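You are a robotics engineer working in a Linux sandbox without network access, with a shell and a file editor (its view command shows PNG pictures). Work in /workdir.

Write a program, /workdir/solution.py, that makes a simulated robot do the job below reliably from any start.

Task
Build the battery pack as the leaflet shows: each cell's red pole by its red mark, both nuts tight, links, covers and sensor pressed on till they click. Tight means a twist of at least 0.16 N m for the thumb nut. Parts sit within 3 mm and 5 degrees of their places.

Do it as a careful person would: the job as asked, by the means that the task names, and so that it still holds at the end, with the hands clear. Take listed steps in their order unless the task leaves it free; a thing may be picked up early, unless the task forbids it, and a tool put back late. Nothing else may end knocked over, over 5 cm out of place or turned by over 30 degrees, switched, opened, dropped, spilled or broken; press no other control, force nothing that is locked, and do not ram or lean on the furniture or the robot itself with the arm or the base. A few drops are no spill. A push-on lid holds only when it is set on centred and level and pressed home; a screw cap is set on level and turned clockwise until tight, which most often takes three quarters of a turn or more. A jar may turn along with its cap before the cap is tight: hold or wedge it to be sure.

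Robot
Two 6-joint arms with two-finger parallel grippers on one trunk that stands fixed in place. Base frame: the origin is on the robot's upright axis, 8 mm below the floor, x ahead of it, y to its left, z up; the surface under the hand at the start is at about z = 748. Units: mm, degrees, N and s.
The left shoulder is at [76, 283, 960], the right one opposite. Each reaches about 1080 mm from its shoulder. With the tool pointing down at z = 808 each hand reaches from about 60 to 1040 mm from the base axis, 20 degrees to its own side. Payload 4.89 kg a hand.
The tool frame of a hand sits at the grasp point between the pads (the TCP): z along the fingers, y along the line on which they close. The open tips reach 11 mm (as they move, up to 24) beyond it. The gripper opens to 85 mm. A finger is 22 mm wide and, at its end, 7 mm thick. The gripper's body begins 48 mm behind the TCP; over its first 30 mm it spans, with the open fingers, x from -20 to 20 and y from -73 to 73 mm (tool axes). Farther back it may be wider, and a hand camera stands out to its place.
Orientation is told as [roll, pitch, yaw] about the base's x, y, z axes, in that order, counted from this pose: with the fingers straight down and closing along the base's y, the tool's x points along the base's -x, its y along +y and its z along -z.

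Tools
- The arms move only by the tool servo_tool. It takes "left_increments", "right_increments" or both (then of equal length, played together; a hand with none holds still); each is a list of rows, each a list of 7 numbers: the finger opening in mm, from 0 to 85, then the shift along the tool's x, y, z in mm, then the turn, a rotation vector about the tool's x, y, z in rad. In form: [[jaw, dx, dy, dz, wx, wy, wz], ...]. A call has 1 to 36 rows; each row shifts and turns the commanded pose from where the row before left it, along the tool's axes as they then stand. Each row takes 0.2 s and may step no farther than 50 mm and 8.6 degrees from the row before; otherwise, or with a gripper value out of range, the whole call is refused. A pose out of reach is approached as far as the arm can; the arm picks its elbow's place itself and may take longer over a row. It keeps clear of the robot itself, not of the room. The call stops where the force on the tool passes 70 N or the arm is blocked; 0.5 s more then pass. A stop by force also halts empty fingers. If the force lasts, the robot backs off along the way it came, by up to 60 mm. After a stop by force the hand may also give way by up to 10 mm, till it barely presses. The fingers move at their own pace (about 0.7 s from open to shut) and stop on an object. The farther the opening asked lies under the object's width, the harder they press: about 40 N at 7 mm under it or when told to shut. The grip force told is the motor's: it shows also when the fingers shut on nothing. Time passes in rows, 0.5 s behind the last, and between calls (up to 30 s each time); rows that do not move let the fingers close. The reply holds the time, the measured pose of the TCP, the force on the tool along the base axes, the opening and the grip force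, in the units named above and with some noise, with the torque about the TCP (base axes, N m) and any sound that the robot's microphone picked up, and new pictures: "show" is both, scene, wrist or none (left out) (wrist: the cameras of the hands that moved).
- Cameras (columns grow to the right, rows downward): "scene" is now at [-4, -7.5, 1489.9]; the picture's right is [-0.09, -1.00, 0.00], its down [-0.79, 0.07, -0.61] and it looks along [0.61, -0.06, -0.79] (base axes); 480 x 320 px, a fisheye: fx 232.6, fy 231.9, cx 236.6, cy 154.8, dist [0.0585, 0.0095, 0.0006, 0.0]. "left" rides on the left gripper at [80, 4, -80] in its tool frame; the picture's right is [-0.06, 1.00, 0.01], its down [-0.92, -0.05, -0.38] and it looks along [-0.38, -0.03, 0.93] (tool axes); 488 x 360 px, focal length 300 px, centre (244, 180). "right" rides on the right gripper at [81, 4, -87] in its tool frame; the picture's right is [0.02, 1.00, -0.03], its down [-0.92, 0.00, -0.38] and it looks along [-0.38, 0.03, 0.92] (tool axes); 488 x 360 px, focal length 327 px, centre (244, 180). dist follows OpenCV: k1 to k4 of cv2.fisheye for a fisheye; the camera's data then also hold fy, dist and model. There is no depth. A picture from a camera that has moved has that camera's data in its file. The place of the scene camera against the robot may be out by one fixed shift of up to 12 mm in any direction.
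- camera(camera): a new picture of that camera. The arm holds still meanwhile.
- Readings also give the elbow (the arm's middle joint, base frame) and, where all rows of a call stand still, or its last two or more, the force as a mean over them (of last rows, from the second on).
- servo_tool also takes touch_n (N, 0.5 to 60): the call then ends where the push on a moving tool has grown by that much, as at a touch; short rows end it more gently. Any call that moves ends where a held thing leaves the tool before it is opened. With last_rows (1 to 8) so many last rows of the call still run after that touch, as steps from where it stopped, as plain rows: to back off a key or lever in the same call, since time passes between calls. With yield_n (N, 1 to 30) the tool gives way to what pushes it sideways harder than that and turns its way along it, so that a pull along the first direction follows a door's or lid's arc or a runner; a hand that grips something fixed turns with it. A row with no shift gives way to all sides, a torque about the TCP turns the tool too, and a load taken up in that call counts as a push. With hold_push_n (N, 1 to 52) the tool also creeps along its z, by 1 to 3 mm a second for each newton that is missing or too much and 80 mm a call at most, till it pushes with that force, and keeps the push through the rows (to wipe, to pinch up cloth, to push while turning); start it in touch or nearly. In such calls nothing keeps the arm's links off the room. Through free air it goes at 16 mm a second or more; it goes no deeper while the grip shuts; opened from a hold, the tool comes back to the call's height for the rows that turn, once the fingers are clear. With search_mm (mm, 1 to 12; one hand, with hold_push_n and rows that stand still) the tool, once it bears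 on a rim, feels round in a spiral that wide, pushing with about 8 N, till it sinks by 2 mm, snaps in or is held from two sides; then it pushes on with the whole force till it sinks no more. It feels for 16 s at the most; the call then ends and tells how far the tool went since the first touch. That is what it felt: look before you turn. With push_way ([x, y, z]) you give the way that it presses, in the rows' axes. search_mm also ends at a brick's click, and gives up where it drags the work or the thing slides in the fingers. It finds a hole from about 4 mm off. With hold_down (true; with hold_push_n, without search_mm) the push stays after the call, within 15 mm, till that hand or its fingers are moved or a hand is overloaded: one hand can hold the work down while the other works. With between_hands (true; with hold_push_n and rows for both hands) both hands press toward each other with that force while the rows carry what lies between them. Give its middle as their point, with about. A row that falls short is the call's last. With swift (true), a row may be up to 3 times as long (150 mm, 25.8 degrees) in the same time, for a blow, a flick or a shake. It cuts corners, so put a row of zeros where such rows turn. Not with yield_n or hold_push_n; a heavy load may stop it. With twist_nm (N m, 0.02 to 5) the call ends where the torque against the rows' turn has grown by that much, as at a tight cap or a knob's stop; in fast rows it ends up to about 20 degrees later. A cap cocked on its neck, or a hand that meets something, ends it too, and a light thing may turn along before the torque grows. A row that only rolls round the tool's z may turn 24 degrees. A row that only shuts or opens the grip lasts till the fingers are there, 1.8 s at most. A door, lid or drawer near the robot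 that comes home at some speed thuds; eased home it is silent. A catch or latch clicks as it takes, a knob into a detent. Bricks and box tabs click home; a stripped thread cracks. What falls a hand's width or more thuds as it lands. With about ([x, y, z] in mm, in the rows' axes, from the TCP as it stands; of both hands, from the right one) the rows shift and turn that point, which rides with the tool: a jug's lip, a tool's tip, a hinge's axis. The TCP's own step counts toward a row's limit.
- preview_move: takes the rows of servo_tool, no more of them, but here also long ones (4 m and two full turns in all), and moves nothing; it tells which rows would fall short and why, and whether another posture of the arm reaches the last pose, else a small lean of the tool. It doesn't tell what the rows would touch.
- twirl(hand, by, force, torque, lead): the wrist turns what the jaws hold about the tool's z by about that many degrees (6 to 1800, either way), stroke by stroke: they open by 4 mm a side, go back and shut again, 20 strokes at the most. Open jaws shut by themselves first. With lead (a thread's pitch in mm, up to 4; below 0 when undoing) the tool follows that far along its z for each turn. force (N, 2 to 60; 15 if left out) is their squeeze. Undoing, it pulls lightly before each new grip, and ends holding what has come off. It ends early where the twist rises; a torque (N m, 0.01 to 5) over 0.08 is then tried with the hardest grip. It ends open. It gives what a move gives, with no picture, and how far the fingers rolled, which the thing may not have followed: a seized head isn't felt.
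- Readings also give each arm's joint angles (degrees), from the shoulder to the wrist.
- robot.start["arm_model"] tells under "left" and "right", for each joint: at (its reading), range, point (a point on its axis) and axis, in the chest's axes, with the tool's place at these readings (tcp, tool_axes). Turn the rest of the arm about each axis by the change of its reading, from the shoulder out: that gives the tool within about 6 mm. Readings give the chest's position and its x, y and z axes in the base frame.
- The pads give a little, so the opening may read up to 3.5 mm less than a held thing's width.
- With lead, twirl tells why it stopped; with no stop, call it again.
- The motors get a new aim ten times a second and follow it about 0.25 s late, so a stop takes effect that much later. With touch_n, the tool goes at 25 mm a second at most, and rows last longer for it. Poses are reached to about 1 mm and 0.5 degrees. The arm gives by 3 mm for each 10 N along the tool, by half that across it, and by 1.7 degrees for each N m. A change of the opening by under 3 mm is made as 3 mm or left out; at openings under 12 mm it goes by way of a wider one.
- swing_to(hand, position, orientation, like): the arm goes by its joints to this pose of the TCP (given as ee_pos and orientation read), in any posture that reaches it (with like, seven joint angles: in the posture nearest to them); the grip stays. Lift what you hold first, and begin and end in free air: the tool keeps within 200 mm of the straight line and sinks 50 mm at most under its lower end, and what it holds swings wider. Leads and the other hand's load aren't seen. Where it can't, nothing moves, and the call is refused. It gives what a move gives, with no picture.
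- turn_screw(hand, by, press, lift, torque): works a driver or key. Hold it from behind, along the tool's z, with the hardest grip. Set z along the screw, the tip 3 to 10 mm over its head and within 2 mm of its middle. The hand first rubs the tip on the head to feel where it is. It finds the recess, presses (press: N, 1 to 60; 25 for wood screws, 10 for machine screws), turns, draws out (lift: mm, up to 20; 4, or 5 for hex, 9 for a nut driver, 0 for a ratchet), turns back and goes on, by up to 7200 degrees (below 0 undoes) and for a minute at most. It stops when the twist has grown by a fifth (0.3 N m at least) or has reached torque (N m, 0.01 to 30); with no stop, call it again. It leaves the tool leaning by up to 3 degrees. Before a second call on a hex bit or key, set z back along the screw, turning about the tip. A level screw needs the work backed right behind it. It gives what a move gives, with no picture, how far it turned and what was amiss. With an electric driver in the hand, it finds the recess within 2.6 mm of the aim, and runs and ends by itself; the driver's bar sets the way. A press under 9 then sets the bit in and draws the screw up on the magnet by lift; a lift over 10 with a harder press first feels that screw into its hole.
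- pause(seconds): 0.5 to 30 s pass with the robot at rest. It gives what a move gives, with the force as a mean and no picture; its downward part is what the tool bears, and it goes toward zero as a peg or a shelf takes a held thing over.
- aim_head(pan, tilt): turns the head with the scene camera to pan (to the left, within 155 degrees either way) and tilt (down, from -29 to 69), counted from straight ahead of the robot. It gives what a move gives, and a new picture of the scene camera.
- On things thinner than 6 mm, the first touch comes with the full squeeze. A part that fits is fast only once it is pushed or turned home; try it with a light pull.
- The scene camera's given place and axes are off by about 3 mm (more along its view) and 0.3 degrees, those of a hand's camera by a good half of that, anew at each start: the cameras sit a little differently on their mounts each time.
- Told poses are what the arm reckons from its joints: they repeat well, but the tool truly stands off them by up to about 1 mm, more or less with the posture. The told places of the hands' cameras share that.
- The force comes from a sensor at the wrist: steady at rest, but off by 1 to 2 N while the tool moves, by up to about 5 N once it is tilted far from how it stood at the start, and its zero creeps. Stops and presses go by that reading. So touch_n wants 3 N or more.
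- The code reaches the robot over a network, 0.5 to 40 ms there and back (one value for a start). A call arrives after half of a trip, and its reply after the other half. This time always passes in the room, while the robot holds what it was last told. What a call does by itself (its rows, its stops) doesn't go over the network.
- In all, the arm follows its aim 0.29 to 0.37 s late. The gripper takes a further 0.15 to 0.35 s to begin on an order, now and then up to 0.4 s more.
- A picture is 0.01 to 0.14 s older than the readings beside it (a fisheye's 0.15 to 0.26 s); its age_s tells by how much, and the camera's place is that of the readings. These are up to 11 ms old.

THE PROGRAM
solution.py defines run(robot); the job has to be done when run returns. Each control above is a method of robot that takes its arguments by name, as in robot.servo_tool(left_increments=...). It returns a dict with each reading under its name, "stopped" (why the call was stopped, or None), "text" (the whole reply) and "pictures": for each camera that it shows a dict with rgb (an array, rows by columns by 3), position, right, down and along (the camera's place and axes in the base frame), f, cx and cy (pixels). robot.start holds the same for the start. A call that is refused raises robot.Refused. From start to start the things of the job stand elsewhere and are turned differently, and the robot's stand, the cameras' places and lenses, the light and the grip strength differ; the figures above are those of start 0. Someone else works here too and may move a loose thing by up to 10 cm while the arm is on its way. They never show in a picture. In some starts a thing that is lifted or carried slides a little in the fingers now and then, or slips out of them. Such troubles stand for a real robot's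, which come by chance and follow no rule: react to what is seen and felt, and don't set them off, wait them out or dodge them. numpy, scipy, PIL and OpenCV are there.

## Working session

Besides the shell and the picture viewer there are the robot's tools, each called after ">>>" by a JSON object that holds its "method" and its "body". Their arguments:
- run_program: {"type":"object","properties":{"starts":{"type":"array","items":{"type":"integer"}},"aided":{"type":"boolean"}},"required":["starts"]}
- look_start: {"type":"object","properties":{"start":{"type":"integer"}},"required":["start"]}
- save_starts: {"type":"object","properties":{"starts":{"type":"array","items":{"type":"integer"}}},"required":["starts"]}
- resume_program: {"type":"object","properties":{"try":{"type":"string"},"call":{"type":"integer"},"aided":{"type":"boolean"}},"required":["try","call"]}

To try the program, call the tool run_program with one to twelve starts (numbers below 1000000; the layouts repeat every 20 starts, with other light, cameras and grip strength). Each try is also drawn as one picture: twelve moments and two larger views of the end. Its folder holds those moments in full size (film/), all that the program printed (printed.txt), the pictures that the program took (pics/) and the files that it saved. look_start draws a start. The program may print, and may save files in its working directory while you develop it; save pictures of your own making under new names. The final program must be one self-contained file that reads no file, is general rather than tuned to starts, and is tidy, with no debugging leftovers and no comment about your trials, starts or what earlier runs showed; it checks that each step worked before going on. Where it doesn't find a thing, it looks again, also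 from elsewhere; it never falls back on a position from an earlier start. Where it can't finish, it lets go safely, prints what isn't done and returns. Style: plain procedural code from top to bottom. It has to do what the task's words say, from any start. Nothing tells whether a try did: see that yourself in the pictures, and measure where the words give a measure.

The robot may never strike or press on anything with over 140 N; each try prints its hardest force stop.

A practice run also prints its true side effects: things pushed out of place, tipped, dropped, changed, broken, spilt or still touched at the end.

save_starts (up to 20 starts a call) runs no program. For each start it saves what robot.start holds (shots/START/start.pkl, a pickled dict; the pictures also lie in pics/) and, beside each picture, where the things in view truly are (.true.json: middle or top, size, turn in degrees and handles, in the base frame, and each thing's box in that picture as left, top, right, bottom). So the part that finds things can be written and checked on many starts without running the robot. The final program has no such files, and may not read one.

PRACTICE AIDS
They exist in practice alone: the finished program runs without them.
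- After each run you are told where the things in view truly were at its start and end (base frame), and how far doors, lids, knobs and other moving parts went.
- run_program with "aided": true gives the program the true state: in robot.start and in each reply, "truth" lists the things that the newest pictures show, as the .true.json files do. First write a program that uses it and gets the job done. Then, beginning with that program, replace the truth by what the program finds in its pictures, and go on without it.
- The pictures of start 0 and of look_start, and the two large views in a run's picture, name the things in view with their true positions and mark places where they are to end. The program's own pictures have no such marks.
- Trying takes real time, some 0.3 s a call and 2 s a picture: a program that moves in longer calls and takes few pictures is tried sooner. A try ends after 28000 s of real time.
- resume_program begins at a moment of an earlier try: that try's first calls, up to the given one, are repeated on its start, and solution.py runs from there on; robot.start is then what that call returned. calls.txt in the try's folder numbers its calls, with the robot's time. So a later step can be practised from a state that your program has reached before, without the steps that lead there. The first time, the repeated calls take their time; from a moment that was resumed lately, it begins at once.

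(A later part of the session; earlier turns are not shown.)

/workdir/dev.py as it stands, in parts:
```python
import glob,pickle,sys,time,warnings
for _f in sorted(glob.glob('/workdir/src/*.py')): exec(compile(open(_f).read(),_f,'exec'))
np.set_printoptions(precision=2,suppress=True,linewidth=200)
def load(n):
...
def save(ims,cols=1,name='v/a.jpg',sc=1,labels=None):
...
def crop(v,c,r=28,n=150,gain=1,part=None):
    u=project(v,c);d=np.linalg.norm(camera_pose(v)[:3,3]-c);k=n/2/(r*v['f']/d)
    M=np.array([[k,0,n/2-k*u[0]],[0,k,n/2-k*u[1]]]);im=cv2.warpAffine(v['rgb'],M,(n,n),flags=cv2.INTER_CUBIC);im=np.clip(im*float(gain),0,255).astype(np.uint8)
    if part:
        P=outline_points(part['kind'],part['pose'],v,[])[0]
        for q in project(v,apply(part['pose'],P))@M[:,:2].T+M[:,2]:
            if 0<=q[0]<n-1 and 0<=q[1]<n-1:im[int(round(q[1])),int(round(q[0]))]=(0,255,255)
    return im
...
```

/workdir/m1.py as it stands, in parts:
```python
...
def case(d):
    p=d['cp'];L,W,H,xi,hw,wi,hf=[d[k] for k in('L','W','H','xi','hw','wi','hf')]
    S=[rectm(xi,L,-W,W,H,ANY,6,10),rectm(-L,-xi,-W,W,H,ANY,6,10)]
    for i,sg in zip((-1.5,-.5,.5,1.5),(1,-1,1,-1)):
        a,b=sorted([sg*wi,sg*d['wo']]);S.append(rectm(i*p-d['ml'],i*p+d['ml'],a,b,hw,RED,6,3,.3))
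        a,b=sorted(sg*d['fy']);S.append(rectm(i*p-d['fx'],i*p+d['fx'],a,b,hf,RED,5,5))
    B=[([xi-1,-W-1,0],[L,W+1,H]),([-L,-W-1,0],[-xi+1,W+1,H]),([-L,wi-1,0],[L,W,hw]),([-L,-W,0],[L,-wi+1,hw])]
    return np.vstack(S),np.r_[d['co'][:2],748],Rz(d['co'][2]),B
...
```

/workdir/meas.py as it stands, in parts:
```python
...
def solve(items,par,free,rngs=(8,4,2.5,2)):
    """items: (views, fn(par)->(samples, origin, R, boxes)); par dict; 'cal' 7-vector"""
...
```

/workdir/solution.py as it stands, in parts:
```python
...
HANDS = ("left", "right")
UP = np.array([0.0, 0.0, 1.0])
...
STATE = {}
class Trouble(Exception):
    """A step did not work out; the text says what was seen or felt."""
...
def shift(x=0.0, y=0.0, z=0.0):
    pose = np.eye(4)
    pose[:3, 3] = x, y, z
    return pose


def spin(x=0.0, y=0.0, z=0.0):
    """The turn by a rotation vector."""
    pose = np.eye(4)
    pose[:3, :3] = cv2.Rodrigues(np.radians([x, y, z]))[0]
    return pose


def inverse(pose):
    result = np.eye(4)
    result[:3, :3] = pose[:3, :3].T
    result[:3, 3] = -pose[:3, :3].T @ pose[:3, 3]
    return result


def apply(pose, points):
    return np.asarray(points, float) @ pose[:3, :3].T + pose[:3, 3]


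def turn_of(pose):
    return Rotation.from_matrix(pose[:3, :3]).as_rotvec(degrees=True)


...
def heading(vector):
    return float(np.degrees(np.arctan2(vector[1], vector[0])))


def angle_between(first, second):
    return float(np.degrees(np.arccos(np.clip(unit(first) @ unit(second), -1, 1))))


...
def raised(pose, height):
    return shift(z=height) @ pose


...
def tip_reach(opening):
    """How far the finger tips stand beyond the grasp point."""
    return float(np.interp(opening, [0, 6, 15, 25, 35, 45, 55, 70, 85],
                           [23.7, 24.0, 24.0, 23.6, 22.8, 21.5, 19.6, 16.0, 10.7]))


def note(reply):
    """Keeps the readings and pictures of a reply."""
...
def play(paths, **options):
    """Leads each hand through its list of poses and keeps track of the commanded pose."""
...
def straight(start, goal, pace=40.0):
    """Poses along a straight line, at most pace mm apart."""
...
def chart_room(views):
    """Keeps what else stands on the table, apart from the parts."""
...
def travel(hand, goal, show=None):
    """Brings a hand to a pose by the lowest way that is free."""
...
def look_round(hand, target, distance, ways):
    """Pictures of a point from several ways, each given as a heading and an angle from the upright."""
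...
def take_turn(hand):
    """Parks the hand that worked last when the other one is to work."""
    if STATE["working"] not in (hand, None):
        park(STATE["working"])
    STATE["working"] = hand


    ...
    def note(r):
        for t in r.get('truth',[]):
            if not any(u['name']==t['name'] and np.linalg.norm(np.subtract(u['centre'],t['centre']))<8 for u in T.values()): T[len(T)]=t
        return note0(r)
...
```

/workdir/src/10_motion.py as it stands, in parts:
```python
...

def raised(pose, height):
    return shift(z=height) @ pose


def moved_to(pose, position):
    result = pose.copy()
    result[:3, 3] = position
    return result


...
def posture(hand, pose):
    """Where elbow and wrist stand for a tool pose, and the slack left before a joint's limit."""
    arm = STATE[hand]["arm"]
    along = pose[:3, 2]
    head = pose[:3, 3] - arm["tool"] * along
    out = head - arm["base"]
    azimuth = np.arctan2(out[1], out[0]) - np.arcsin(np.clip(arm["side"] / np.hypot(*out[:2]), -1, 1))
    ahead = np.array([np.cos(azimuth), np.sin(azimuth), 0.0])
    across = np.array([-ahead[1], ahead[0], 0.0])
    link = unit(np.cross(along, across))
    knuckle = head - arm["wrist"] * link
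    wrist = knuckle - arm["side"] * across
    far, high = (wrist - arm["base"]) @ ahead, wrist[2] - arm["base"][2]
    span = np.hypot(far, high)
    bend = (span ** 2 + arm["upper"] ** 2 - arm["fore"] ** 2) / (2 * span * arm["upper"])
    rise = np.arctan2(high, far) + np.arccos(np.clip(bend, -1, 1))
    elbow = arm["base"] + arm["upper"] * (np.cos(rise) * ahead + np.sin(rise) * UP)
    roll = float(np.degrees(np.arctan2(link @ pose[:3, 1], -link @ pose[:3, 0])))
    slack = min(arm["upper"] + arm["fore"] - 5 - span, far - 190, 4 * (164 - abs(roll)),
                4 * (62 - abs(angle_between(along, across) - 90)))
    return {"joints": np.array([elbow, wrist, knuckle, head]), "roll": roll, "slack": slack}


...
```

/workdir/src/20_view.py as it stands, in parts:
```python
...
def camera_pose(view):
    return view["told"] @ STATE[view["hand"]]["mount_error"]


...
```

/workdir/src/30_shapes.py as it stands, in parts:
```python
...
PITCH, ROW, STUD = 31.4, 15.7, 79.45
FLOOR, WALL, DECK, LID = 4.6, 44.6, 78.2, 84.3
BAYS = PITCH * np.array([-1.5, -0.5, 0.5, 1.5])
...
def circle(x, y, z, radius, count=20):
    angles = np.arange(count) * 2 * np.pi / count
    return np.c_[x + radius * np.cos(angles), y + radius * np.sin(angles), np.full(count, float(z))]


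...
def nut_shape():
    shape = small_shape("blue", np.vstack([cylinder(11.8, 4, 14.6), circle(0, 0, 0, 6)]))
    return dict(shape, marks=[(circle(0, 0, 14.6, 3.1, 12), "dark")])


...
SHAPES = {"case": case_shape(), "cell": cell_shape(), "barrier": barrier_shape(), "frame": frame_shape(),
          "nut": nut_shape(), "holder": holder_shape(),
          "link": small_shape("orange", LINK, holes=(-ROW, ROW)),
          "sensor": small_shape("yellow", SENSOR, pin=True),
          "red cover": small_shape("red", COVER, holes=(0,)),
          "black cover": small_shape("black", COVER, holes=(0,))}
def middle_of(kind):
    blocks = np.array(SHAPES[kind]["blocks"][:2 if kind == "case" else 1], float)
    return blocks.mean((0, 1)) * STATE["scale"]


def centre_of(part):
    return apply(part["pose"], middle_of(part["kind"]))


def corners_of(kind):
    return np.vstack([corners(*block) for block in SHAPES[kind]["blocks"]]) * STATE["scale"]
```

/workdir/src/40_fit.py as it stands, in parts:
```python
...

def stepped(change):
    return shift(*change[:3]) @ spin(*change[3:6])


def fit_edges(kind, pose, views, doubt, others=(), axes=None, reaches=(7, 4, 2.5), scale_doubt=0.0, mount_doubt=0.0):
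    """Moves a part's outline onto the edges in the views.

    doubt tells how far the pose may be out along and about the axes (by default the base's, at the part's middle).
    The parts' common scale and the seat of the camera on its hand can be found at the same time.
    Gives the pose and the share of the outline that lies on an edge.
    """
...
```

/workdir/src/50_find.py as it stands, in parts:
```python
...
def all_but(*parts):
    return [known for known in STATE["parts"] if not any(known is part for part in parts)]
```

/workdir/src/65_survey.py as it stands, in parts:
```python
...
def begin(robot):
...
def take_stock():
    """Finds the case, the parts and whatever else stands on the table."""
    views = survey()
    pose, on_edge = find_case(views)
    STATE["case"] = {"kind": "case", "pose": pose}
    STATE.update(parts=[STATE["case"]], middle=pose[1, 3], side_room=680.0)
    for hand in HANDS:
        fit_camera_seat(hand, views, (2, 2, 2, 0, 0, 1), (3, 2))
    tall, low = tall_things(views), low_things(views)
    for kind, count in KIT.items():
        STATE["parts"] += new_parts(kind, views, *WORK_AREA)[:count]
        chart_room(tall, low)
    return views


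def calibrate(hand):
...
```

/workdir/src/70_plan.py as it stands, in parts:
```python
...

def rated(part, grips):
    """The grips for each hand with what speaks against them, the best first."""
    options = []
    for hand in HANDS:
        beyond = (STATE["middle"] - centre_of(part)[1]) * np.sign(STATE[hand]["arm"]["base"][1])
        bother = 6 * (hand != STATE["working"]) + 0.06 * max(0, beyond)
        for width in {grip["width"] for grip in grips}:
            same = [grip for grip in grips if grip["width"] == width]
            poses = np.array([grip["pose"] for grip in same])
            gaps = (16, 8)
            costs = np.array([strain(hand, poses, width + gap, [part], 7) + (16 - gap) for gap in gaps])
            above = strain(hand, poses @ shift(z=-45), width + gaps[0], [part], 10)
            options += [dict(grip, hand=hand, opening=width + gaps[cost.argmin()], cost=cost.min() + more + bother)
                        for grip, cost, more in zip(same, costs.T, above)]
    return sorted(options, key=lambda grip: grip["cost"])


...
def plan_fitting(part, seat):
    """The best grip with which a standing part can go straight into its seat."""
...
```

```bash
cd /workdir && python - <<'E'
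import re
s=open('src/30_shapes.py').read()
s=s.replace('''    return dict(shape, marks=[(circle(0, 0, 14.6, 3.1, 12), "dark")])''','''    return dict(shape, marks=[(circle(0, 0, 14.6, 3.1, 12), "dark")], rests=shape["rests"][:2])''')
open('src/30_shapes.py','w').write(s)
s=open('src/65_survey.py').read()
s=s.replace('''        chart_room(tall, low)
    return views
''','''        chart_room(tall, low)
    STATE["bench"] = cv2.convexHull(np.array([centre_of(part)[:2] for part in STATE["parts"]], np.float32))
''')
open('src/65_survey.py','w').write(s)
s=open('src/70_plan.py').read()
s=s.replace('''def rated(part, grips):''','''def bother(hand, point):
    """What speaks against using this hand at a place: a change of hands, or reaching far across."""
    beyond = (STATE["middle"] - point[1]) * np.sign(STATE[hand]["arm"]["base"][1])
    return 6 * (hand != STATE["working"]) + 0.06 * max(0, beyond)


def rated(part, grips):''').replace('''        beyond = (STATE["middle"] - centre_of(part)[1]) * np.sign(STATE[hand]["arm"]["base"][1])
        bother = 6 * (hand != STATE["working"]) + 0.06 * max(0, beyond)
''','''        extra = bother(hand, centre_of(part))
''').replace("more + bother)","more + extra)")
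open('src/70_plan.py','w').write(s)
E
cat > src/80_handle.py <<'E'
# ---------------------------------------------------------------- taking and putting

SEEN = 0.3
ENTRY = {"barrier": 40, "cell": 74, "frame": 16.4, "nut": 7, "link": 10.3, "sensor": 17, "red cover": 10.3, "black cover": 10.3}


def go(hand, goal, pace=20.0, **options):
    """A straight move that ends at rest."""
    return play({hand: straight(STATE[hand]["aim"], goal, pace) + [goal] * 2}, **options)


def stay(hand, rows=2, **options):
    return play({hand: [STATE[hand]["aim"]] * rows}, **options)


def set_jaws(hand, opening):
    STATE[hand]["jaw"] = float(np.clip(opening, 0, 85))
    stay(hand)


def look_at(point, distance, ways):
    """Pictures of a point, by the hand that is better placed for it."""
    views = []
    for hand in sorted(HANDS, key=lambda hand: bother(hand, point)):
        if len(views) < min(2, len(ways)):
            take_turn(hand)
            views += look_round(hand, point, distance, ways)
    if not views:
        raise Trouble("no camera gets a view of the place")
    return views


def inspect(part):
    """Looks closely at a loose part; tells whether it is there."""
    kind, pose, middle = part["kind"], part["pose"], centre_of(part)
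    way = heading(pose[:, 0 if abs(pose[2, 2]) > 0.5 else 2])
    if "key" in SHAPES[kind]:
        views = look_at(middle, 190, [(way + 45, 30), (way + 135, 30)])
        pose, on_edge = fit_edges(kind, pose, views, (3, 3, 3, 3, 3, 5), all_but(part), reaches=(9, 5, 3, 2))
    else:
        views = look_at(middle, 170, [(way, 45), (way + 180, 45)])
        pose, on_edge, lead = how_it_lies(kind, middle, views, all_but(part))
        if on_edge > SEEN and lead < 0.2:
            views += look_at(middle, 170, [(way + 90, 45), (way + 270, 45)])
            pose, on_edge, lead = how_it_lies(kind, middle, views, all_but(part))
    if on_edge > SEEN:
        part["pose"] = pose
    return on_edge > SEEN


def check_grip(hand):
    side = STATE[hand]
    if not -4.5 < side["opening"] - side["width"] < 2.5 or side["opening"] < 0.5:
        raise Trouble(f"the fingers stand {side['opening']:.1f} mm apart, which does not fit the {side['load']['kind']}")


def pick(part, plan):
    hand, kind = plan["hand"], part["kind"]
    side, grip = STATE[hand], inverse(part["pose"]) @ plan["pose"]
    depth = tip_reach(plan["width"]) - apply(inverse(grip), corners_of(kind))[:, 2].min()
    take_turn(hand)
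    side["jaw"] = plan["opening"]
    travel(hand, plan["pose"] @ shift(z=-depth - 20), show="wrist")
    pose, on_edge = fit_edges(kind, part["pose"], [side["view"]], (0.7, 0.7, 0.1, 0, 0, 0.5), all_but(part), reaches=(5, 3, 2))
    if on_edge < SEEN:
        raise Trouble(f"the {kind} is not where it was")
    part["pose"] = pose
    if go(hand, pose @ grip, 4, touch_n=5)["stopped"]:
        raise Trouble(f"the fingers met something on their way to the {kind}")
    set_jaws(hand, 0)
    hold = inverse(side["pose"]) @ pose
    hold = shift(y=-apply(hold, middle_of(kind))[1]) @ hold
    side.update(load=part, hold=hold, width=plan["width"])
    check_grip(hand)
    go(hand, raised(side["aim"], 30), 8)
    check_grip(hand)


def measure_hold(hand):
    """Finds in the newest picture how the part sits between the fingers."""
    side = STATE[hand]
    part = side["load"]
    check_grip(hand)
    part["pose"], on_edge = fit_edges(part["kind"], side["pose"] @ side["hold"], [side["view"]], (1, 0.5, 0.1, 0.3, 0.5, 0.5),
                                      axes=side["pose"] @ shift(z=15), reaches=(7, 4, 2.5, 2))
    side["hold"] = inverse(side["pose"]) @ part["pose"]


def measure_base(hand, base):
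    """Finds in the newest picture where the thing stands that is to take the part."""
    pose, on_edge = fit_edges(base["kind"], base["pose"], [STATE[hand]["view"]], (1, 1, 0.1, 0, 0, 0.5), all_but(base), reaches=(6, 3, 2))
    if on_edge < SEEN:
        raise Trouble(f"the {base['kind']} is not where it was")
    base["pose"] = pose


def gap_left(hand, goal):
    """How far the held part is above its goal."""
    return (STATE[hand]["pose"] @ STATE[hand]["hold"])[2, 3] - goal[2, 3]


def insert(hand, base, goal):
    """Lowers the held part into its seat on the base."""
    side, seat = STATE[hand], inverse(base["pose"]) @ goal
    kind = side["load"]["kind"]
    entry = ENTRY[kind] * STATE["scale"]
    travel(hand, raised(goal, entry + 15) @ inverse(side["hold"]))
    stay(hand, show="wrist")
    measure_hold(hand)
    measure_base(hand, base)
    goal = base["pose"] @ seat
    home = goal @ inverse(side["hold"])
    go(hand, raised(home, entry + 5), 4)
    go(hand, raised(home, -3), 1.5, touch_n=4)
    if gap_left(hand, goal) > 1.5:
        stay(hand, 4, hold_push_n=12, search_mm=3)
    if gap_left(hand, goal) > 1.5:
        go(hand, raised(side["pose"], -gap_left(hand, goal) - 3), 1.5, touch_n=10)
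    stay(hand, show="wrist")


def let_go(hand, gap=8):
    side = STATE[hand]
    side["load"]["pose"] = side["pose"] @ side["hold"]
    set_jaws(hand, side["width"] + gap)
    side["load"] = None
    go(hand, side["aim"] @ shift(z=-55), 12, show="wrist")


E
cat > harness.py <<'E'

# ================= development harness =================
import pickle,zlib,base64,sys,traceback
np.set_printoptions(precision=2,suppress=True,linewidth=200)
LOG=open('log.txt','w');CALLS=[0];FITS=[];VIEWS={};TRUTH=[]
def log(*a): print(f'[{CALLS[0]}]',*a,file=LOG,flush=True)
def bare(v): return {k:v[k] for k in('hand','told','f','centre','tool','opening','n')}
class Spy:
    def __init__(s,r): s.r=r;s.start=r.start;s.Refused=r.Refused
    def __getattr__(s,name):
        def call(**k):
            r=getattr(s.r,name)(**k);CALLS[0]+=1
            who='>'.join(f.name for f in traceback.extract_stack()[-5:-1] if f.name not in('play','run','stay','go','wrapped'))
            h=k.get('hand') or [h for h in HANDS if h+'_increments' in k][0]
            extra=[l for l in r['text'].split('\n') if l.strip() and not l.startswith(('left_','right_','chest','head pan','time_s','truth'))]
            log(who,h[0],len(k.get(h+'_increments',[])),{a:b for a,b in k.items() if 'incre' not in a and a!='hand'} or '',f"t={r.get('time_s')}",r.get(h+'_ee_pos'),'F',r.get(h+'_ft_force'),'T',r.get(h+'_wrist_torque'),'w',r.get(h+'_grip_width'),r.get(h+'_grip_force'),'STOP:'+str(r['stopped']) if r.get('stopped') else '',' / '.join(extra)[:400])
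            if r.get('truth'):TRUTH.append((CALLS[0],[{a:t[a] for a in('name','centre','yaw','tilt','foot_top_z') if a in t} for t in r['truth']]))
            return r
        return call
_make_view=make_view
def make_view(hand,p):
    v=_make_view(hand,p);v['n']=CALLS[0];VIEWS[(CALLS[0],hand)]=dict(bare(v),png=cv2.imencode('.png',v['rgb'])[1]);return v
_fit_edges=fit_edges
def fit_edges(kind,pose,views,doubt,others=(),axes=None,**k):
    p,q=_fit_edges(kind,pose,views,doubt,others,axes,**k);who=sys._getframe(1).f_code.co_name
    if who not in('new_parts','how_it_lies'):
        A=shift(*apply(pose,middle_of(kind))) if axes is None else axes;d=inverse(A)@p@inverse(pose)@A
        log('  fit',who,kind,'on_edge %.2f'%q,'moved',d[:3,3],turn_of(d),'at',p[:3,3],'yaw %.1f tilt %.1f'%(heading(p[:,0]),angle_between(p[:3,2],UP)))
        FITS.append(dict(n=CALLS[0],who=who,kind=kind,before=pose,pose=p,q=q,views=[(v['n'],v['hand']) for v in views],others=[{'kind':o['kind'],'pose':o['pose']} for o in others]))
    return p,q
_how=how_it_lies
def how_it_lies(kind,middle,views,others):
    p,q,l=_how(kind,middle,views,others);log('  lies',kind,'on_edge %.2f lead %.2f'%(q,l),'at',p[:3,3],'z axis',p[:3,2])
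    FITS.append(dict(n=CALLS[0],who='lies',kind=kind,before=shift(*middle),pose=p,q=q,views=[(v['n'],v['hand']) for v in views],others=[{'kind':o['kind'],'pose':o['pose']} for o in others]));return p,q,l
def packed():
    S={k:v for k,v in STATE.items() if k!='robot'}
    for h in HANDS:S[h]={k:v for k,v in S[h].items() if k!='view'}
    for k in('tall','low'):S[k]=np.round(S[k].data*2).astype(np.int16)
    return zlib.compress(pickle.dumps(S))
def snapshot(tag=''):
    open(f'state{CALLS[0]}.bin','wb').write(packed());log('=== snapshot',tag)
def restore(robot,blob,n):
    S=pickle.loads(zlib.decompress(base64.b64decode(blob)));STATE.update(S,robot=robot);CALLS[0]=n
    for k in('tall','low'):STATE[k]=cKDTree(S[k]/2)
    note(robot.start)
def finish():
    pickle.dump((VIEWS,FITS,TRUTH,packed()),open('data.pkl','wb'))
E
cat > exp1.py <<'E'
def run(robot):
    robot=Spy(robot)
    try:
        if RESUME: restore(robot,*RESUME)
        else:
            begin(robot);take_stock()
            for h in HANDS[::-1]:calibrate(h)
            STATE['k']=0
        s=STATE['scale'];case=STATE['case']
        jobs=[('barrier',shift(x*s,0,FLOOR*s)) for x in(-PITCH,0,PITCH)]+[('cell',shift(BAYS[i]*s,0,FLOOR*s)@spin(z=180*(i%2))) for i in(0,2,1,3)]+[('frame',shift(0,0,DECK*s))]
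        while STATE['k']<len(jobs):
            kind,seat=jobs[STATE['k']];snapshot(kind)
            part=[p for p in STATE['parts'] if p['kind']==kind and not p.get('fitted')][0]
            if not inspect(part):raise Trouble('gone')
            plan=plan_fitting(part,case['pose']@seat);log('plan',plan['hand'],plan['cost'])
            pick(part,plan);snapshot('held');insert(plan['hand'],case,plan['goal']);g=gap_left(plan['hand'],case['pose']@seat);print(kind,'gap %.1f'%g)
            if g>3:break
            let_go(plan['hand']);part['fitted']=True;STATE['k']+=1
        snapshot('end')
    except Trouble as e: print(e)
    finally: finish()
E
cat > build.py <<'E'
import sys,glob,base64
# build.py [exp.py [try call]]
s=''.join(open(f).read() for f in sorted(glob.glob('/workdir/src/*.py')))
if len(sys.argv)>1:
    r='None' if len(sys.argv)<4 else repr((base64.b64encode(open(f'/workdir/runs/{sys.argv[2]}/state{sys.argv[3]}.bin','rb').read()).decode(),int(sys.argv[3])))
    s+=open('/workdir/harness.py').read()+f'RESUME={r}\n'+open(sys.argv[1]).read()
else: s=s.rstrip()+'\n'
compile(s,'solution.py','exec');open('/workdir/solution.py','w').write(s)
E
python build.py exp1.py; head -5 runs/013_start0/calls.txt
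```

```text
1 1.3 s servo_tool
2 4.9 s servo_tool
3 8.2 s servo_tool
4 11.9 s servo_tool
5 17.0 s servo_tool
```

>>> {"method": "run_program", "body": {"starts": [0], "aided": true}}

```text
start 0: the program ran to its end; ended at 245 s after 52 calls; force stops 0; side effects: pk barrier2 is still touched; picture: runs/014_start0/film.png
truly, at the start (base frame, mm): prismatic cell middle [713.0, 130.0, 793.0], turned -71.0 degrees; prismatic cell middle [473.0, 89.0, 793.0], turned -116.0 degrees; prismatic cell middle [702.0, 271.0, 793.0], turned 66.0 degrees; prismatic cell middle [607.0, 364.0, 793.0], turned 93.0 degrees; heat barrier middle [773.0, 305.0, 783.0], turned -86.0 degrees; heat barrier middle [776.0, 261.0, 783.0], turned -86.0 degrees; heat barrier middle [779.0, 217.0, 783.0], turned -86.0 degrees; top frame middle [581.0, -174.0, 751.0], turned -105.0 degrees; thumb nut middle [679.0, -181.0, 755.0], turned -115.0 degrees; thumb nut middle [782.0, -239.0, 755.0], turned 26.0 degrees; cell link middle [771.0, -99.0, 755.0], turned -91.0 degrees; cell link middle [834.0, -200.0, 755.0], turned 140.0 degrees; cell link middle [911.0, -336.0, 755.0], turned 111.0 degrees; pole cover middle [807.0, -370.0, 756.0], turned 135.0 degrees; temperature sensor middle [868.0, -28.0, 754.0], turned -58.0 degrees; paper towel roll middle [638.0, -437.0, 863.0], turned -131.0 degrees
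truly, at the end (base frame, mm): prismatic cell middle [713.0, 130.0, 793.0], turned -71.0 degrees; prismatic cell middle [473.0, 89.0, 793.0], turned -116.0 degrees; prismatic cell middle [702.0, 271.0, 793.0], turned 66.0 degrees; prismatic cell middle [607.0, 364.0, 793.0], turned 93.0 degrees; heat barrier middle [773.0, 305.0, 783.0], turned -86.0 degrees; heat barrier middle [776.0, 261.0, 783.0], turned -86.0 degrees; heat barrier middle [690.0, 9.0, 823.0], turned -87.0 degrees; top frame middle [581.0, -174.0, 751.0], turned -105.0 degrees; thumb nut middle [679.0, -181.0, 755.0], turned -115.0 degrees; thumb nut middle [782.0, -239.0, 755.0], turned 26.0 degrees; cell link middle [771.0, -99.0, 755.0], turned -91.0 degrees; cell link middle [834.0, -200.0, 755.0], turned 140.0 degrees; cell link middle [911.0, -336.0, 755.0], turned 111.0 degrees; pole cover middle [807.0, -370.0, 756.0], turned 135.0 degrees; pack case middle [689.0, -25.0, 793.0], turned -86.0 degrees; leaflet middle [1046.0, 2.0, 878.0], turned -77.0 degrees
barrier gap 43.3
```

```bash
cd /workdir && grep -n "fit " runs/014_start0/log.txt | head -5; sed -n '/snapshot barrier/,$p' runs/014_start0/log.txt | cut -c1-600
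cat > fits.py <<'E'
"fits.py try [call numbers or kinds...] : overlay sheets of the logged fits"
from dev import *
import zlib
def loadrun(r):
    V,F,T,S=pickle.load(open(f'/workdir/runs/{r}/data.pkl','rb'));S=pickle.loads(zlib.decompress(S));STATE.clear();STATE.update(S)
    for k in('tall','low'):STATE[k]=cKDTree(S[k]/2)
    for v in V.values():v['rgb']=cv2.imdecode(v.pop('png'),1)
    return V,F,T
if __name__=='__main__':
    V,F,T=loadrun(sys.argv[1]);ims=[];L=[];a=sys.argv[2:];n=300
    if a and a[0].startswith('n='):n=int(a.pop(0)[2:])
    for f in F:
        if str(f['n']) in a or f['kind'] in a or f['who'] in a or f"{f['n']}:{f['kind'][:3]}" in a:
            for k in f['views'][-4:]:
                v=V[k];r=np.linalg.norm(np.ptp(corners_of(f['kind']),axis=0))*.5+6
                ims.append(crop(v,centre_of(f),r,n,min(2,230/np.percentile(v['rgb'],97)),f));L.append(f"{k[0]} {f['who']} {f['q']:.2f}")
    save(ims,min(len(ims),1500//n),labels=L)
E
python fits.py 014_start0 barrier measure_base
```

```text
26:[25]   fit find_case case on_edge 0.47 moved [-1.69  1.23  4.49] [ 0.    0.   -0.12] at [689.23 -27.02 752.47] yaw -87.0 tilt 0.0
27:[25]   fit fit_camera_seat case on_edge 0.86 moved [ 0.77  2.21 -2.03] [0.   0.   0.72] at [690.   -24.82 750.44] yaw -86.2 tilt 0.0
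28:[25]   fit fit_camera_seat case on_edge 0.84 moved [-1.12 -2.17 -1.42] [0.   0.   0.02] at [688.88 -26.99 749.03] yaw -86.2 tilt 0.0
35:[31]   fit fit_camera_seat case on_edge 0.82 moved [ 0.16  0.96 -1.39] [ 0.    0.   -0.25] at [689.04 -26.03 747.63] yaw -86.5 tilt 0.0
44:[39]   fit fit_camera_seat case on_edge 0.85 moved [ 0.85  1.05 -0.03] [0.  0.  0.3] at [689.88 -24.98 747.61] yaw -86.2 tilt 0.0
[39] === snapshot barrier
[40] look_round>look_from>travel l 29 {'show': 'wrist'} t=200.1 [784.0, 226.0, 886.4] F [-0.2, -0.6, -0.2] T [0.07, -0.05, 0.03] w 85.2 0.1  left joints allow a turn about the tool's z of: [150.0, -200.0]
[41] look_round>look_from>travel l 20 {'show': 'wrist'} t=204.8 [778.7, 213.8, 887.0] F [0.8, 0.6, 0.0] T [-0.07, 0.11, 0.03] w 85.2 0.2  left joints allow a turn about the tool's z of: [230.0, -110.0]
[41]   fit inspect barrier on_edge 0.56 moved [ 0.07  0.74 -1.45] [ 0.16  0.03 -0.04] at [778.63 217.48 751.41] yaw 93.5 tilt 0.2
[41] plan left 0.5388395323095757
[42] pick>travel l 15 {'show': 'wrist'} t=209.3 [779.0, 216.4, 858.6] F [-0.6, -0.6, 0.0] T [0.1, -0.1, 0.03] w 19.6 0.1  left joints allow a turn about the tool's z of: [180.0, -160.0]
[42]   fit pick barrier on_edge 0.57 moved [-0.05 -0.52 -0.  ] [ 0.    0.   -0.06] at [778.58 216.95 751.41] yaw 93.5 tilt 0.2
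[43] pick l 12 {'touch_n': 5} t=212.4 [778.9, 215.4, 819.8] F [0.1, -0.3, -0.5] T [0.06, 0.0, 0.01] w 19.6 0.0  left joints allow a turn about the tool's z of: [180.0, -160.0]
[44] pick>set_jaws l 2  t=214.1 [778.9, 216.3, 819.6] F [-0.2, 2.7, -0.3] T [0.15, 0.03, 0.1] w 3.2 35.1  left joints allow a turn about the tool's z of: [180.0, -160.0]
[45] pick l 6  t=215.9 [778.4, 215.6, 850.0] F [-0.6, -0.1, -0.2] T [0.02, -0.1, 0.0] w 3.2 34.9  left joints allow a turn about the tool's z of: [180.0, -160.0]
[45] === snapshot held
[46] insert>travel l 22  t=221.1 [688.7, 4.8, 875.4] F [-1.0, 0.8, 0.1] T [-0.1, -0.13, 0.02] w 3.2 35.0  left joints allow a turn about the tool's z of: [200.0, -140.0]
[47] insert l 2 {'show': 'wrist'} t=222.2 [688.7, 4.8, 875.5] F [-1.0, 0.5, 0.1] T [-0.06, -0.15, 0.02] w 3.2 35.0  left joints allow a turn about the tool's z of: [200.0, -140.0]
[47]   fit measure_hold barrier on_edge 0.68 moved [ 1.01 -0.18  0.  ] [-0.04  0.09 -0.37] at [687.57   4.8  807.29] yaw 94.3 tilt 0.1
[47]   fit measure_base case on_edge 0.84 moved [-0.04 -0.08  0.1 ] [0.   0.   0.02] at [689.84 -25.06 747.7 ] yaw -86.2 tilt 0.0
[48] insert l 5  t=223.9 [689.6, 5.5, 865.4] F [-0.5, -0.3, -0.4] T [0.04, -0.08, 0.01] w 3.2 34.9  left joints allow a turn about the tool's z of: [200.0, -140.0]
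[49] insert l 34 {'touch_n': 4} t=225.3 [689.7, 5.6, 864.4] F [0.0, -0.3, 0.4] T [0.02, -0.06, 0.0] w 3.2 34.9 STOP:stopped in row 4 (left hand): the force on the tool changed by as much as was asked; the commanded pose now lies on the row's line, as far along as the tool got left joints allow a turn about the tool's z of: [200.0, -140.0] / stopped in row 4 (left hand): the force on the tool changed by as much as was asked; the commanded pose now lies on the row's line, as far along as the tool got
[50] insert l 4 {'hold_push_n': 12, 'search_mm': 3} t=242.5 [688.8, 7.8, 863.4] F [-3.5, -1.6, 8.0] T [-0.03, -0.13, -0.02] w 3.2 35.3  left joints allow a turn about the tool's z of: [200.0, -140.0] / the left tool went since the first touch: [-1.0, 2.5, -0.8]
[51] insert l 33 {'touch_n': 10} t=244.0 [689.3, 8.2, 863.5] F [-0.1, -2.3, 1.2] T [-0.06, -0.09, -0.03] w 3.2 34.9 STOP:stopped in row 5 (left hand): the force on the tool changed by as much as was asked; the commanded pose now lies on the row's line, as far along as the tool got left joints allow a turn about the tool's z of: [200.0, -140.0] / stopped in row 5 (left hand): the force on the tool changed by as much as was asked; the commanded pose now lies on the row's line, as far along as the tool got
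[52] insert l 2 {'show': 'wrist'} t=245.1 [689.4, 9.1, 863.8] F [-0.6, 0.0, 0.5] T [0.04, -0.1, 0.01] w 3.2 35.4  left joints allow a turn about the tool's z of: [200.0, -140.0]
[52] === snapshot end
```

View /workdir/v/a.jpg

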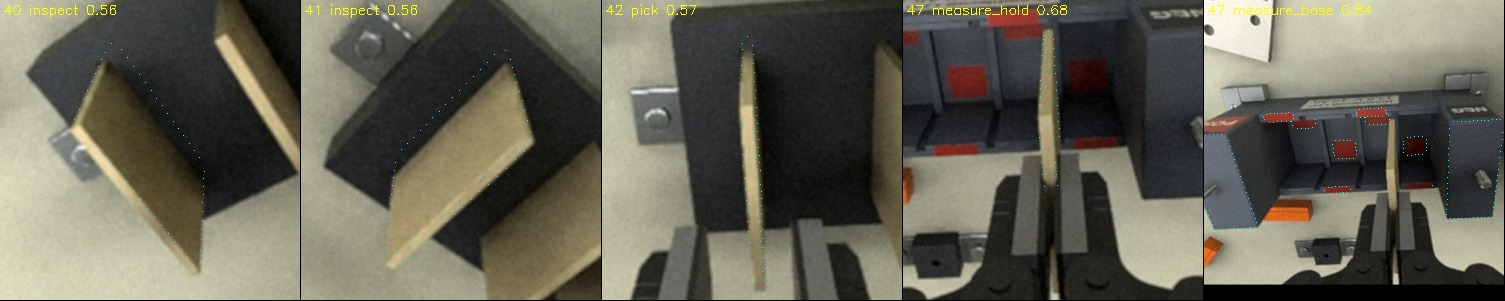

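```bash
cd /workdir && python - <<'E'
from fits import *
V,F,T=loadrun('014_start0');c=STATE['case']['pose'];print(STATE['scale'],STATE['left']['hold'])
ims=[]
for k in [(47,'left'),(52,'left')]+[k for k in V if 26<=k[0]<=39][:]:
    v=V[k]
    e=apply(inverse(c),camera_pose(v)[:3,3])
    if abs(e[1])<50 and k[0]<40: continue
    ims.append(crop(v,apply(c,(-31.4,-28*(np.sign(e[1]) if k[0]<40 else 1),40)),22,375,2))
save(ims[:8],4)
E
```

```text
0.9990646158015946 [[ 0.    1.   -0.01  1.73]
 [ 1.   -0.    0.   -0.28]
 [ 0.   -0.01 -1.   68.19]
 [ 0.    0.    0.    1.  ]]
```

View /workdir/v/a.jpg

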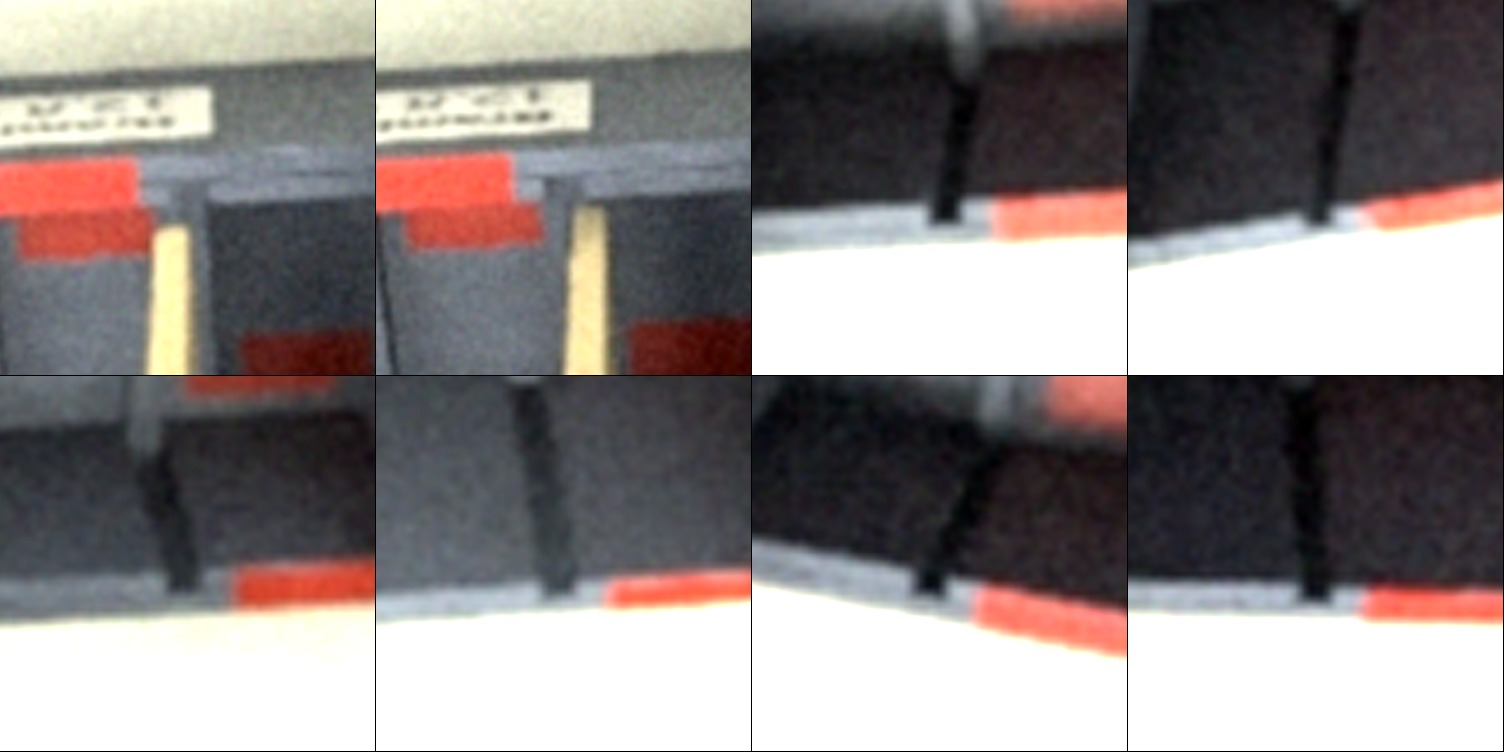

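```bash
cd /workdir && python - <<'E'
s=open('src/10_motion.py').read()
s=s.replace('''    return {"joints": np.array([elbow, wrist, knuckle, head]), "roll": roll, "slack": slack}
''','''    return {"joints": np.array([elbow, wrist, knuckle, head]), "roll": roll, "slack": slack,
            "axes": np.array([UP, across, across, across, link, along])}


def joint_effects(hand, pose):
    """How the tool shifts and turns along its own axes for a degree of each joint."""
    stand, base = posture(hand, pose), STATE[hand]["arm"]["base"]
    levers = pose[:3, 3] - np.vstack([base, base, stand["joints"]])
    return np.hstack([np.radians(np.cross(stand["axes"], levers)) @ pose[:3, :3], stand["axes"] @ pose[:3, :3]]).T
''')
s=s.replace('''def raised(pose''','''def stepped(change):
    """The pose for three shifts and a rotation vector."""
    return shift(*change[:3]) @ spin(*change[3:6])


def change_of(pose):
    return np.r_[pose[:3, 3], turn_of(pose)]


def raised(pose''')
open('src/10_motion.py','w').write(s)
s=open('src/40_fit.py').read()
s=s.replace('''def stepped(change):
    return shift(*change[:3]) @ spin(*change[3:6])


''','')
open('src/40_fit.py','w').write(s)
s=open('harness.py').read()
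s=s.replace("'time_s','truth'))","'time_s','truth','left joints','right joints','stopped in'))").replace("str(r['stopped'])","str(r['stopped'])[:90]")
open('harness.py','w').write(s)
E
cat > exp2.py <<'E'
def run(robot):
    robot=Spy(robot);restore(robot,*RESUME);h='left';S=STATE[h]
    def show(tag):
        J=joint_effects(h,S['pose']);print(f'{tag:14}','lag',np.linalg.solve(J,change_of(inverse(S['pose'])@S['aim']))*100//1,'aim',S['aim'][:3,3]-g[:3,3],'at',S['pose'][:3,3]-g[:3,3],turn_of(inverse(g)@S['pose']),file=LOG)
    g=moved_to(S['aim'],(690,5,930));travel(h,g);show('travel');stay(h,5);show('stay')
    for ax,steps in((1,[-.3,-.3,-.3,.5,.5,.5,.5,.5,.5,.5,.5,3,-6,-6,10]),(0,[.5,.5,.5,.5,-.5,-.5,-.5,-.5,5,-5]),(2,[-1,-1,-5,-5,-5,10])):
        for d in steps:go(h,shift(*np.eye(3)[ax]*d)@S['aim']);show(f'{"xyz"[ax]} {d}')
    for d in(.2,.2,.2,-.2,-.2,-.2,-.2,2):go(h,S['aim']@spin(z=d));show(f'rz {d}')
    finish()
E
python build.py exp2.py 014_start0 45; python - <<'E'
from fits import *
V,F,T=loadrun('014_start0')
for n,t in T[-4:]: print(n,[ (u['centre'],u['foot_top_z']) for u in t if 'barr' in u['name']])
f=[f for f in F if f['who']=='measure_hold'][0];h=inverse(V[47,'left']['tool'])@f['before']
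for k in(47,52):
  v=V[k,'left']
  for d in [(1,.5,3,.3,.5,.5),(3,.5,3,.3,3,.5)]:
    p,q=fit_edges('barrier',v['tool']@h,[v],d,axes=v['tool']@shift(z=15),reaches=(7,4,2.5,2));A=v['tool']@shift(z=15);print(q,change_of(inverse(A)@p@inverse(v['tool']@h)@A))
E
```

```text
49 [([773.0, 305.0, 783.0], [752.0, 815.0]), ([776.0, 261.0, 783.0], [752.0, 815.0]), ([690.0, 5.0, 824.0], [792.0, 855.0])]
50 [([773.0, 305.0, 783.0], [752.0, 815.0]), ([776.0, 261.0, 783.0], [752.0, 815.0]), ([689.0, 8.0, 823.0], [790.0, 855.0])]
51 [([773.0, 305.0, 783.0], [752.0, 815.0]), ([776.0, 261.0, 783.0], [752.0, 815.0]), ([690.0, 8.0, 823.0], [791.0, 855.0])]
52 [([773.0, 305.0, 783.0], [752.0, 815.0]), ([776.0, 261.0, 783.0], [752.0, 815.0]), ([690.0, 9.0, 823.0], [791.0, 855.0])]
0.7621906777512897 [ 0.78 -0.24  1.91 -0.09  0.02 -0.44]
0.7943021825069602 [ 2.45 -0.19  0.34 -0.11 -1.37 -0.36]
0.6748389022460567 [ 0.32  0.06  1.33  0.11 -0.07 -0.04]
0.7668147223455408 [ 2.1   0.13  1.01  0.08 -2.28 -0.14]
```

>>> {"method": "resume_program", "body": {"try": "014_start0", "call": 45}}

```text
start 0: the program ran to its end; ended at 272 s after 41 calls; force stops 0; side effects: pk barrier2 is still touched; picture: runs/015_start0/film.png
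truly, at the start (base frame, mm): prismatic cell middle [713.0, 130.0, 793.0], turned -71.0 degrees; prismatic cell middle [473.0, 89.0, 793.0], turned -116.0 degrees; prismatic cell middle [702.0, 271.0, 793.0], turned 66.0 degrees; prismatic cell middle [607.0, 364.0, 793.0], turned 93.0 degrees; heat barrier middle [773.0, 305.0, 783.0], turned -86.0 degrees; heat barrier middle [776.0, 261.0, 783.0], turned -86.0 degrees; heat barrier middle [779.0, 217.0, 783.0], turned -86.0 degrees; top frame middle [581.0, -174.0, 751.0], turned -105.0 degrees; thumb nut middle [679.0, -181.0, 755.0], turned -115.0 degrees; thumb nut middle [782.0, -239.0, 755.0], turned 26.0 degrees; cell link middle [771.0, -99.0, 755.0], turned -91.0 degrees; cell link middle [834.0, -200.0, 755.0], turned 140.0 degrees; cell link middle [911.0, -336.0, 755.0], turned 111.0 degrees; pole cover middle [807.0, -370.0, 756.0], turned 135.0 degrees; temperature sensor middle [868.0, -28.0, 754.0], turned -58.0 degrees; paper towel roll middle [638.0, -437.0, 863.0], turned -131.0 degrees
truly, at the end (base frame, mm): prismatic cell middle [713.0, 130.0, 793.0], turned -71.0 degrees; prismatic cell middle [473.0, 89.0, 793.0], turned -116.0 degrees; prismatic cell middle [702.0, 271.0, 793.0], turned 66.0 degrees; prismatic cell middle [607.0, 364.0, 793.0], turned 93.0 degrees; heat barrier middle [773.0, 305.0, 783.0], turned -86.0 degrees; heat barrier middle [776.0, 261.0, 783.0], turned -86.0 degrees; heat barrier middle [690.0, 7.0, 883.0], turned -88.0 degrees; top frame middle [581.0, -174.0, 751.0], turned -105.0 degrees; thumb nut middle [679.0, -181.0, 755.0], turned -115.0 degrees; thumb nut middle [782.0, -239.0, 755.0], turned 26.0 degrees; cell link middle [771.0, -99.0, 755.0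], turned -91.0 degrees; cell link middle [834.0, -200.0, 755.0], turned 140.0 degrees; cell link middle [911.0, -336.0, 755.0], turned 111.0 degrees; pole cover middle [807.0, -370.0, 756.0], turned 135.0 degrees; temperature sensor middle [868.0, -28.0, 754.0], turned -58.0 degrees; pack case middle [689.0, -25.0, 793.0], turned -86.0 degrees
```

```bash
cd /workdir && grep lag runs/015*/log.txt
```

```text
travel         lag [  8. -11.  27. -26.  -1.   9.] aim [0. 0. 0.] at [-0.1 -1.2  0.4] [-0.04  0.08 -0.01]
stay           lag [  8. -11.  27. -26.  -1.   9.] aim [0. 0. 0.] at [-0.1 -1.2  0.4] [-0.04  0.08 -0.01]
y -0.3         lag [  6.  -9.  23. -24.  -1.   7.] aim [ 0.  -0.3  0. ] at [-0.1 -1.2  0.4] [-0.04  0.08 -0.01]
y -0.3         lag [ 13. -11.  29. -28.  -1.  14.] aim [ 0.  -0.6  0. ] at [-0.4 -2.3  0.6] [-0.04  0.08 -0.01]
y -0.3         lag [ 11.  -9.  25. -27.  -1.  12.] aim [ 0.  -0.9  0. ] at [-0.4 -2.3  0.6] [-0.04  0.08 -0.01]
y 0.5          lag [ 14. -13.  32. -29.  -1.  15.] aim [ 0.  -0.4  0. ] at [-0.4 -2.3  0.6] [-0.04  0.08 -0.01]
y 0.5          lag [ 11. -12.  30. -28.  -1.  12.] aim [0.  0.1 0. ] at [-0.2 -1.4  0.5] [-0.04  0.08 -0.01]
y 0.5          lag [ 14. -16.  35. -29.  -1.  15.] aim [0.  0.6 0. ] at [-0.2 -1.4  0.4] [-0.04  0.08 -0.01]
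y 0.5          lag [  8. -12.  25. -23.  -1.   9.] aim [0.  1.1 0. ] at [-0.1 -0.1  0.2] [-0.04  0.08 -0.01]
y 0.5          lag [ 12. -16.  32. -26.  -1.  13.] aim [0.  1.6 0. ] at [-0.1 -0.1  0.2] [-0.04  0.08 -0.01]
y 0.5          lag [  9. -13.  26. -24.  -1.  10.] aim [0.  2.1 0. ] at [-0.1  0.8  0.2] [-0.04  0.08 -0.01]
y 0.5          lag [ 13. -17.  33. -26.  -1.  14.] aim [0.  2.6 0. ] at [-0.1  0.8  0.2] [-0.04  0.08 -0.01]
y 0.5          lag [  8. -13.  31. -28.  -1.   9.] aim [0.  3.1 0. ] at [0.1 1.9 0.5] [-0.04  0.08 -0.01]
y 3            lag [  7. -17.  32. -25.  -1.   8.] aim [0.  6.1 0. ] at [0.3 4.9 0.1] [-0.04  0.08 -0.01]
y -6           lag [ 11. -18.  34. -26.  -1.  12.] aim [0.  0.1 0. ] at [ 0.1 -1.5  0.1] [-0.04  0.08 -0.01]
y -6           lag [  8.  -6.  15. -20.  -1.   9.] aim [ 0.  -5.9  0. ] at [-0.5 -6.9  0.3] [-0.04  0.08 -0.01]
y 10           lag [ 12.  -5.  21. -26.  -1.  13.] aim [0.  4.1 0. ] at [-0.7  2.6  0.7] [-0.04  0.08 -0.01]
x 0.5          lag [ 10. -16.  35. -29.  -1.  11.] aim [0.5 4.1 0. ] at [0.6 2.6 0.4] [-0.04  0.08 -0.01]
x 0.5          lag [ 11. -10.  24. -25.  -1.  12.] aim [1.  4.1 0. ] at [0.6 2.6 0.4] [-0.04  0.08 -0.01]
x 0.5          lag [ 11. -17.  36. -29.  -1.  12.] aim [1.5 4.1 0. ] at [1.6 2.5 0.4] [-0.04  0.08 -0.01]
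x 0.5          lag [ 12. -11.  26. -25.  -1.  13.] aim [2.  4.1 0. ] at [1.6 2.5 0.4] [-0.04  0.08 -0.01]
x -0.5         lag [ 11. -17.  36. -29.  -1.  12.] aim [1.5 4.1 0. ] at [1.6 2.5 0.4] [-0.04  0.08 -0.01]
x -0.5         lag [ 10. -11.  22. -22.  -1.  11.] aim [1.  4.1 0. ] at [0.7 2.8 0.2] [-0.04  0.08 -0.01]
x -0.5         lag [  8. -17.  32. -25.  -1.   9.] aim [0.5 4.1 0. ] at [0.7 2.8 0.1] [-0.04  0.08 -0.01]
x -0.5         lag [ 11.  -9.  24. -25.  -1.  12.] aim [0.  4.1 0. ] at [-0.4  2.7  0.5] [-0.04  0.08 -0.01]
x 5            lag [  7. -13.  29. -25.  -1.   8.] aim [5.  4.1 0. ] at [5.1 3.  0.3] [-0.04  0.08 -0.01]
x -5           lag [ 11. -15.  31. -26.  -1.  12.] aim [0.  4.1 0. ] at [-0.1  2.5  0.3] [-0.04  0.08 -0.01]
z -1           lag [ 11. -17.  37. -30.  -1.  12.] aim [ 0.   4.1 -1. ] at [ 0.1  2.4 -0.6] [-0.04  0.08 -0.01]
z -1           lag [ 11. -14.  30. -26.  -1.  12.] aim [ 0.   4.1 -2. ] at [-0.1  2.6 -1.7] [-0.04  0.08 -0.01]
z -5           lag [ 12. -14.  28. -24.  -1.  13.] aim [ 0.   4.1 -7. ] at [-0.2  2.5 -6.8] [-0.04  0.08 -0.01]
z -5           lag [ 11. -15.  40. -36.  -1.  12.] aim [  0.    4.1 -12. ] at [  0.1   2.4 -11.1] [-0.04  0.08 -0.01]
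z -5           lag [ 12. -13.  29. -27.  -1.  13.] aim [  0.    4.1 -17. ] at [ -0.2   2.5 -16.6] [-0.04  0.08 -0.01]
z 10           lag [ 11. -13.  42. -39.  -1.  12.] aim [ 0.   4.1 -7. ] at [ 0.1  2.5 -5.8] [-0.04  0.08 -0.01]
rz 0.2         lag [ 11. -13.  41. -38.  -1.  32.] aim [ 0.   4.1 -7. ] at [ 0.1  2.5 -5.9] [-0.04  0.08 -0.01]
rz 0.2         lag [ 11. -14.  40. -36.  -1.   2.] aim [ 0.   4.1 -7. ] at [ 0.1  2.5 -6. ] [-0.04  0.08  0.49]
rz 0.2         lag [ 11. -14.  40. -36.  -1.  22.] aim [ 0.   4.1 -7. ] at [ 0.1  2.5 -6. ] [-0.04  0.08  0.49]
rz -0.2        lag [ 11. -14.  40. -36.  -1.   2.] aim [ 0.   4.1 -7. ] at [ 0.1  2.5 -6. ] [-0.04  0.08  0.49]
rz -0.2        lag [ 11. -14.  39. -35.  -1.  32.] aim [ 0.   4.1 -7. ] at [ 0.1  2.5 -6.1] [-0.04  0.08 -0.01]
rz -0.2        lag [ 11. -14.  40. -37.  -1.  12.] aim [ 0.   4.1 -7. ] at [ 0.1  2.5 -6. ] [-0.04  0.08 -0.01]
rz -0.2        lag [ 11. -14.  40. -37.  -1.  -8.] aim [ 0.   4.1 -7. ] at [ 0.1  2.5 -6. ] [-0.04  0.08 -0.01]
rz 2           lag [ 11. -15.  41. -36.  -1.  12.] aim [ 0.   4.1 -7. ] at [ 0.2  2.5 -6.1] [-0.04  0.07  1.79]
```

```bash
cd /workdir && python - <<'E'
from fits import *
V,F,T=loadrun('014_start0')
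for n,t in T[-11:]: print(n,[ (u['centre'],u['foot_top_z'],u['yaw'],u['tilt']) for u in t if 'barr' in u['name']][-1])
f=[f for f in F if f['who']=='measure_hold'][0];v=V[47,'left'];A=v['tool']@shift(z=15);ims=[]
print(apply(inverse(v['tool']),camera_pose(v)[:3,3]),inverse(v['tool'])@f['before'])
for dz in(0,4):
    p=A@shift(z=dz)@inverse(A)@f['before']
    p,q=fit_edges('barrier',p,[v],(3,.5,3,.3,3,.5),axes=A,reaches=(7,4,2.5,2));print(q,change_of(inverse(A)@p@inverse(f['before'])@A))
    ims.append(crop(v,apply(A,(22,0,10)),35,600,1.3,dict(f,pose=p)))
save(ims,2)
E
```

```text
42 ([779.0, 217.0, 783.0], [752.0, 815.0], -86.0, 0)
43 ([779.0, 217.0, 783.0], [752.0, 815.0], -86.0, 0)
44 ([779.0, 216.0, 783.0], [752.0, 815.0], -86.0, 1)
45 ([779.0, 215.0, 814.0], [782.0, 845.0], -87.0, 0)
46 ([688.0, 5.0, 834.0], [803.0, 866.0], -86.0, 0)
47 ([688.0, 5.0, 835.0], [803.0, 866.0], -86.0, 0)
48 ([690.0, 6.0, 825.0], [793.0, 856.0], -87.0, 0)
49 ([690.0, 5.0, 824.0], [792.0, 855.0], -87.0, 1)
50 ([689.0, 8.0, 823.0], [790.0, 855.0], -87.0, 2)
51 ([690.0, 8.0, 823.0], [791.0, 855.0], -87.0, 2)
52 ([690.0, 9.0, 823.0], [791.0, 855.0], -87.0, 2)
[ 81.58   4.68 -77.57] [[-0.    1.   -0.01  0.64]
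 [ 1.    0.    0.   -0.13]
 [ 0.   -0.01 -1.   68.19]
 [ 0.    0.    0.    1.  ]]
0.7943021825067463 [ 2.45 -0.19  0.34 -0.11 -1.37 -0.36]
0.816128086430296 [ 1.31 -0.32  2.66 -0.15 -0.92 -0.36]
```

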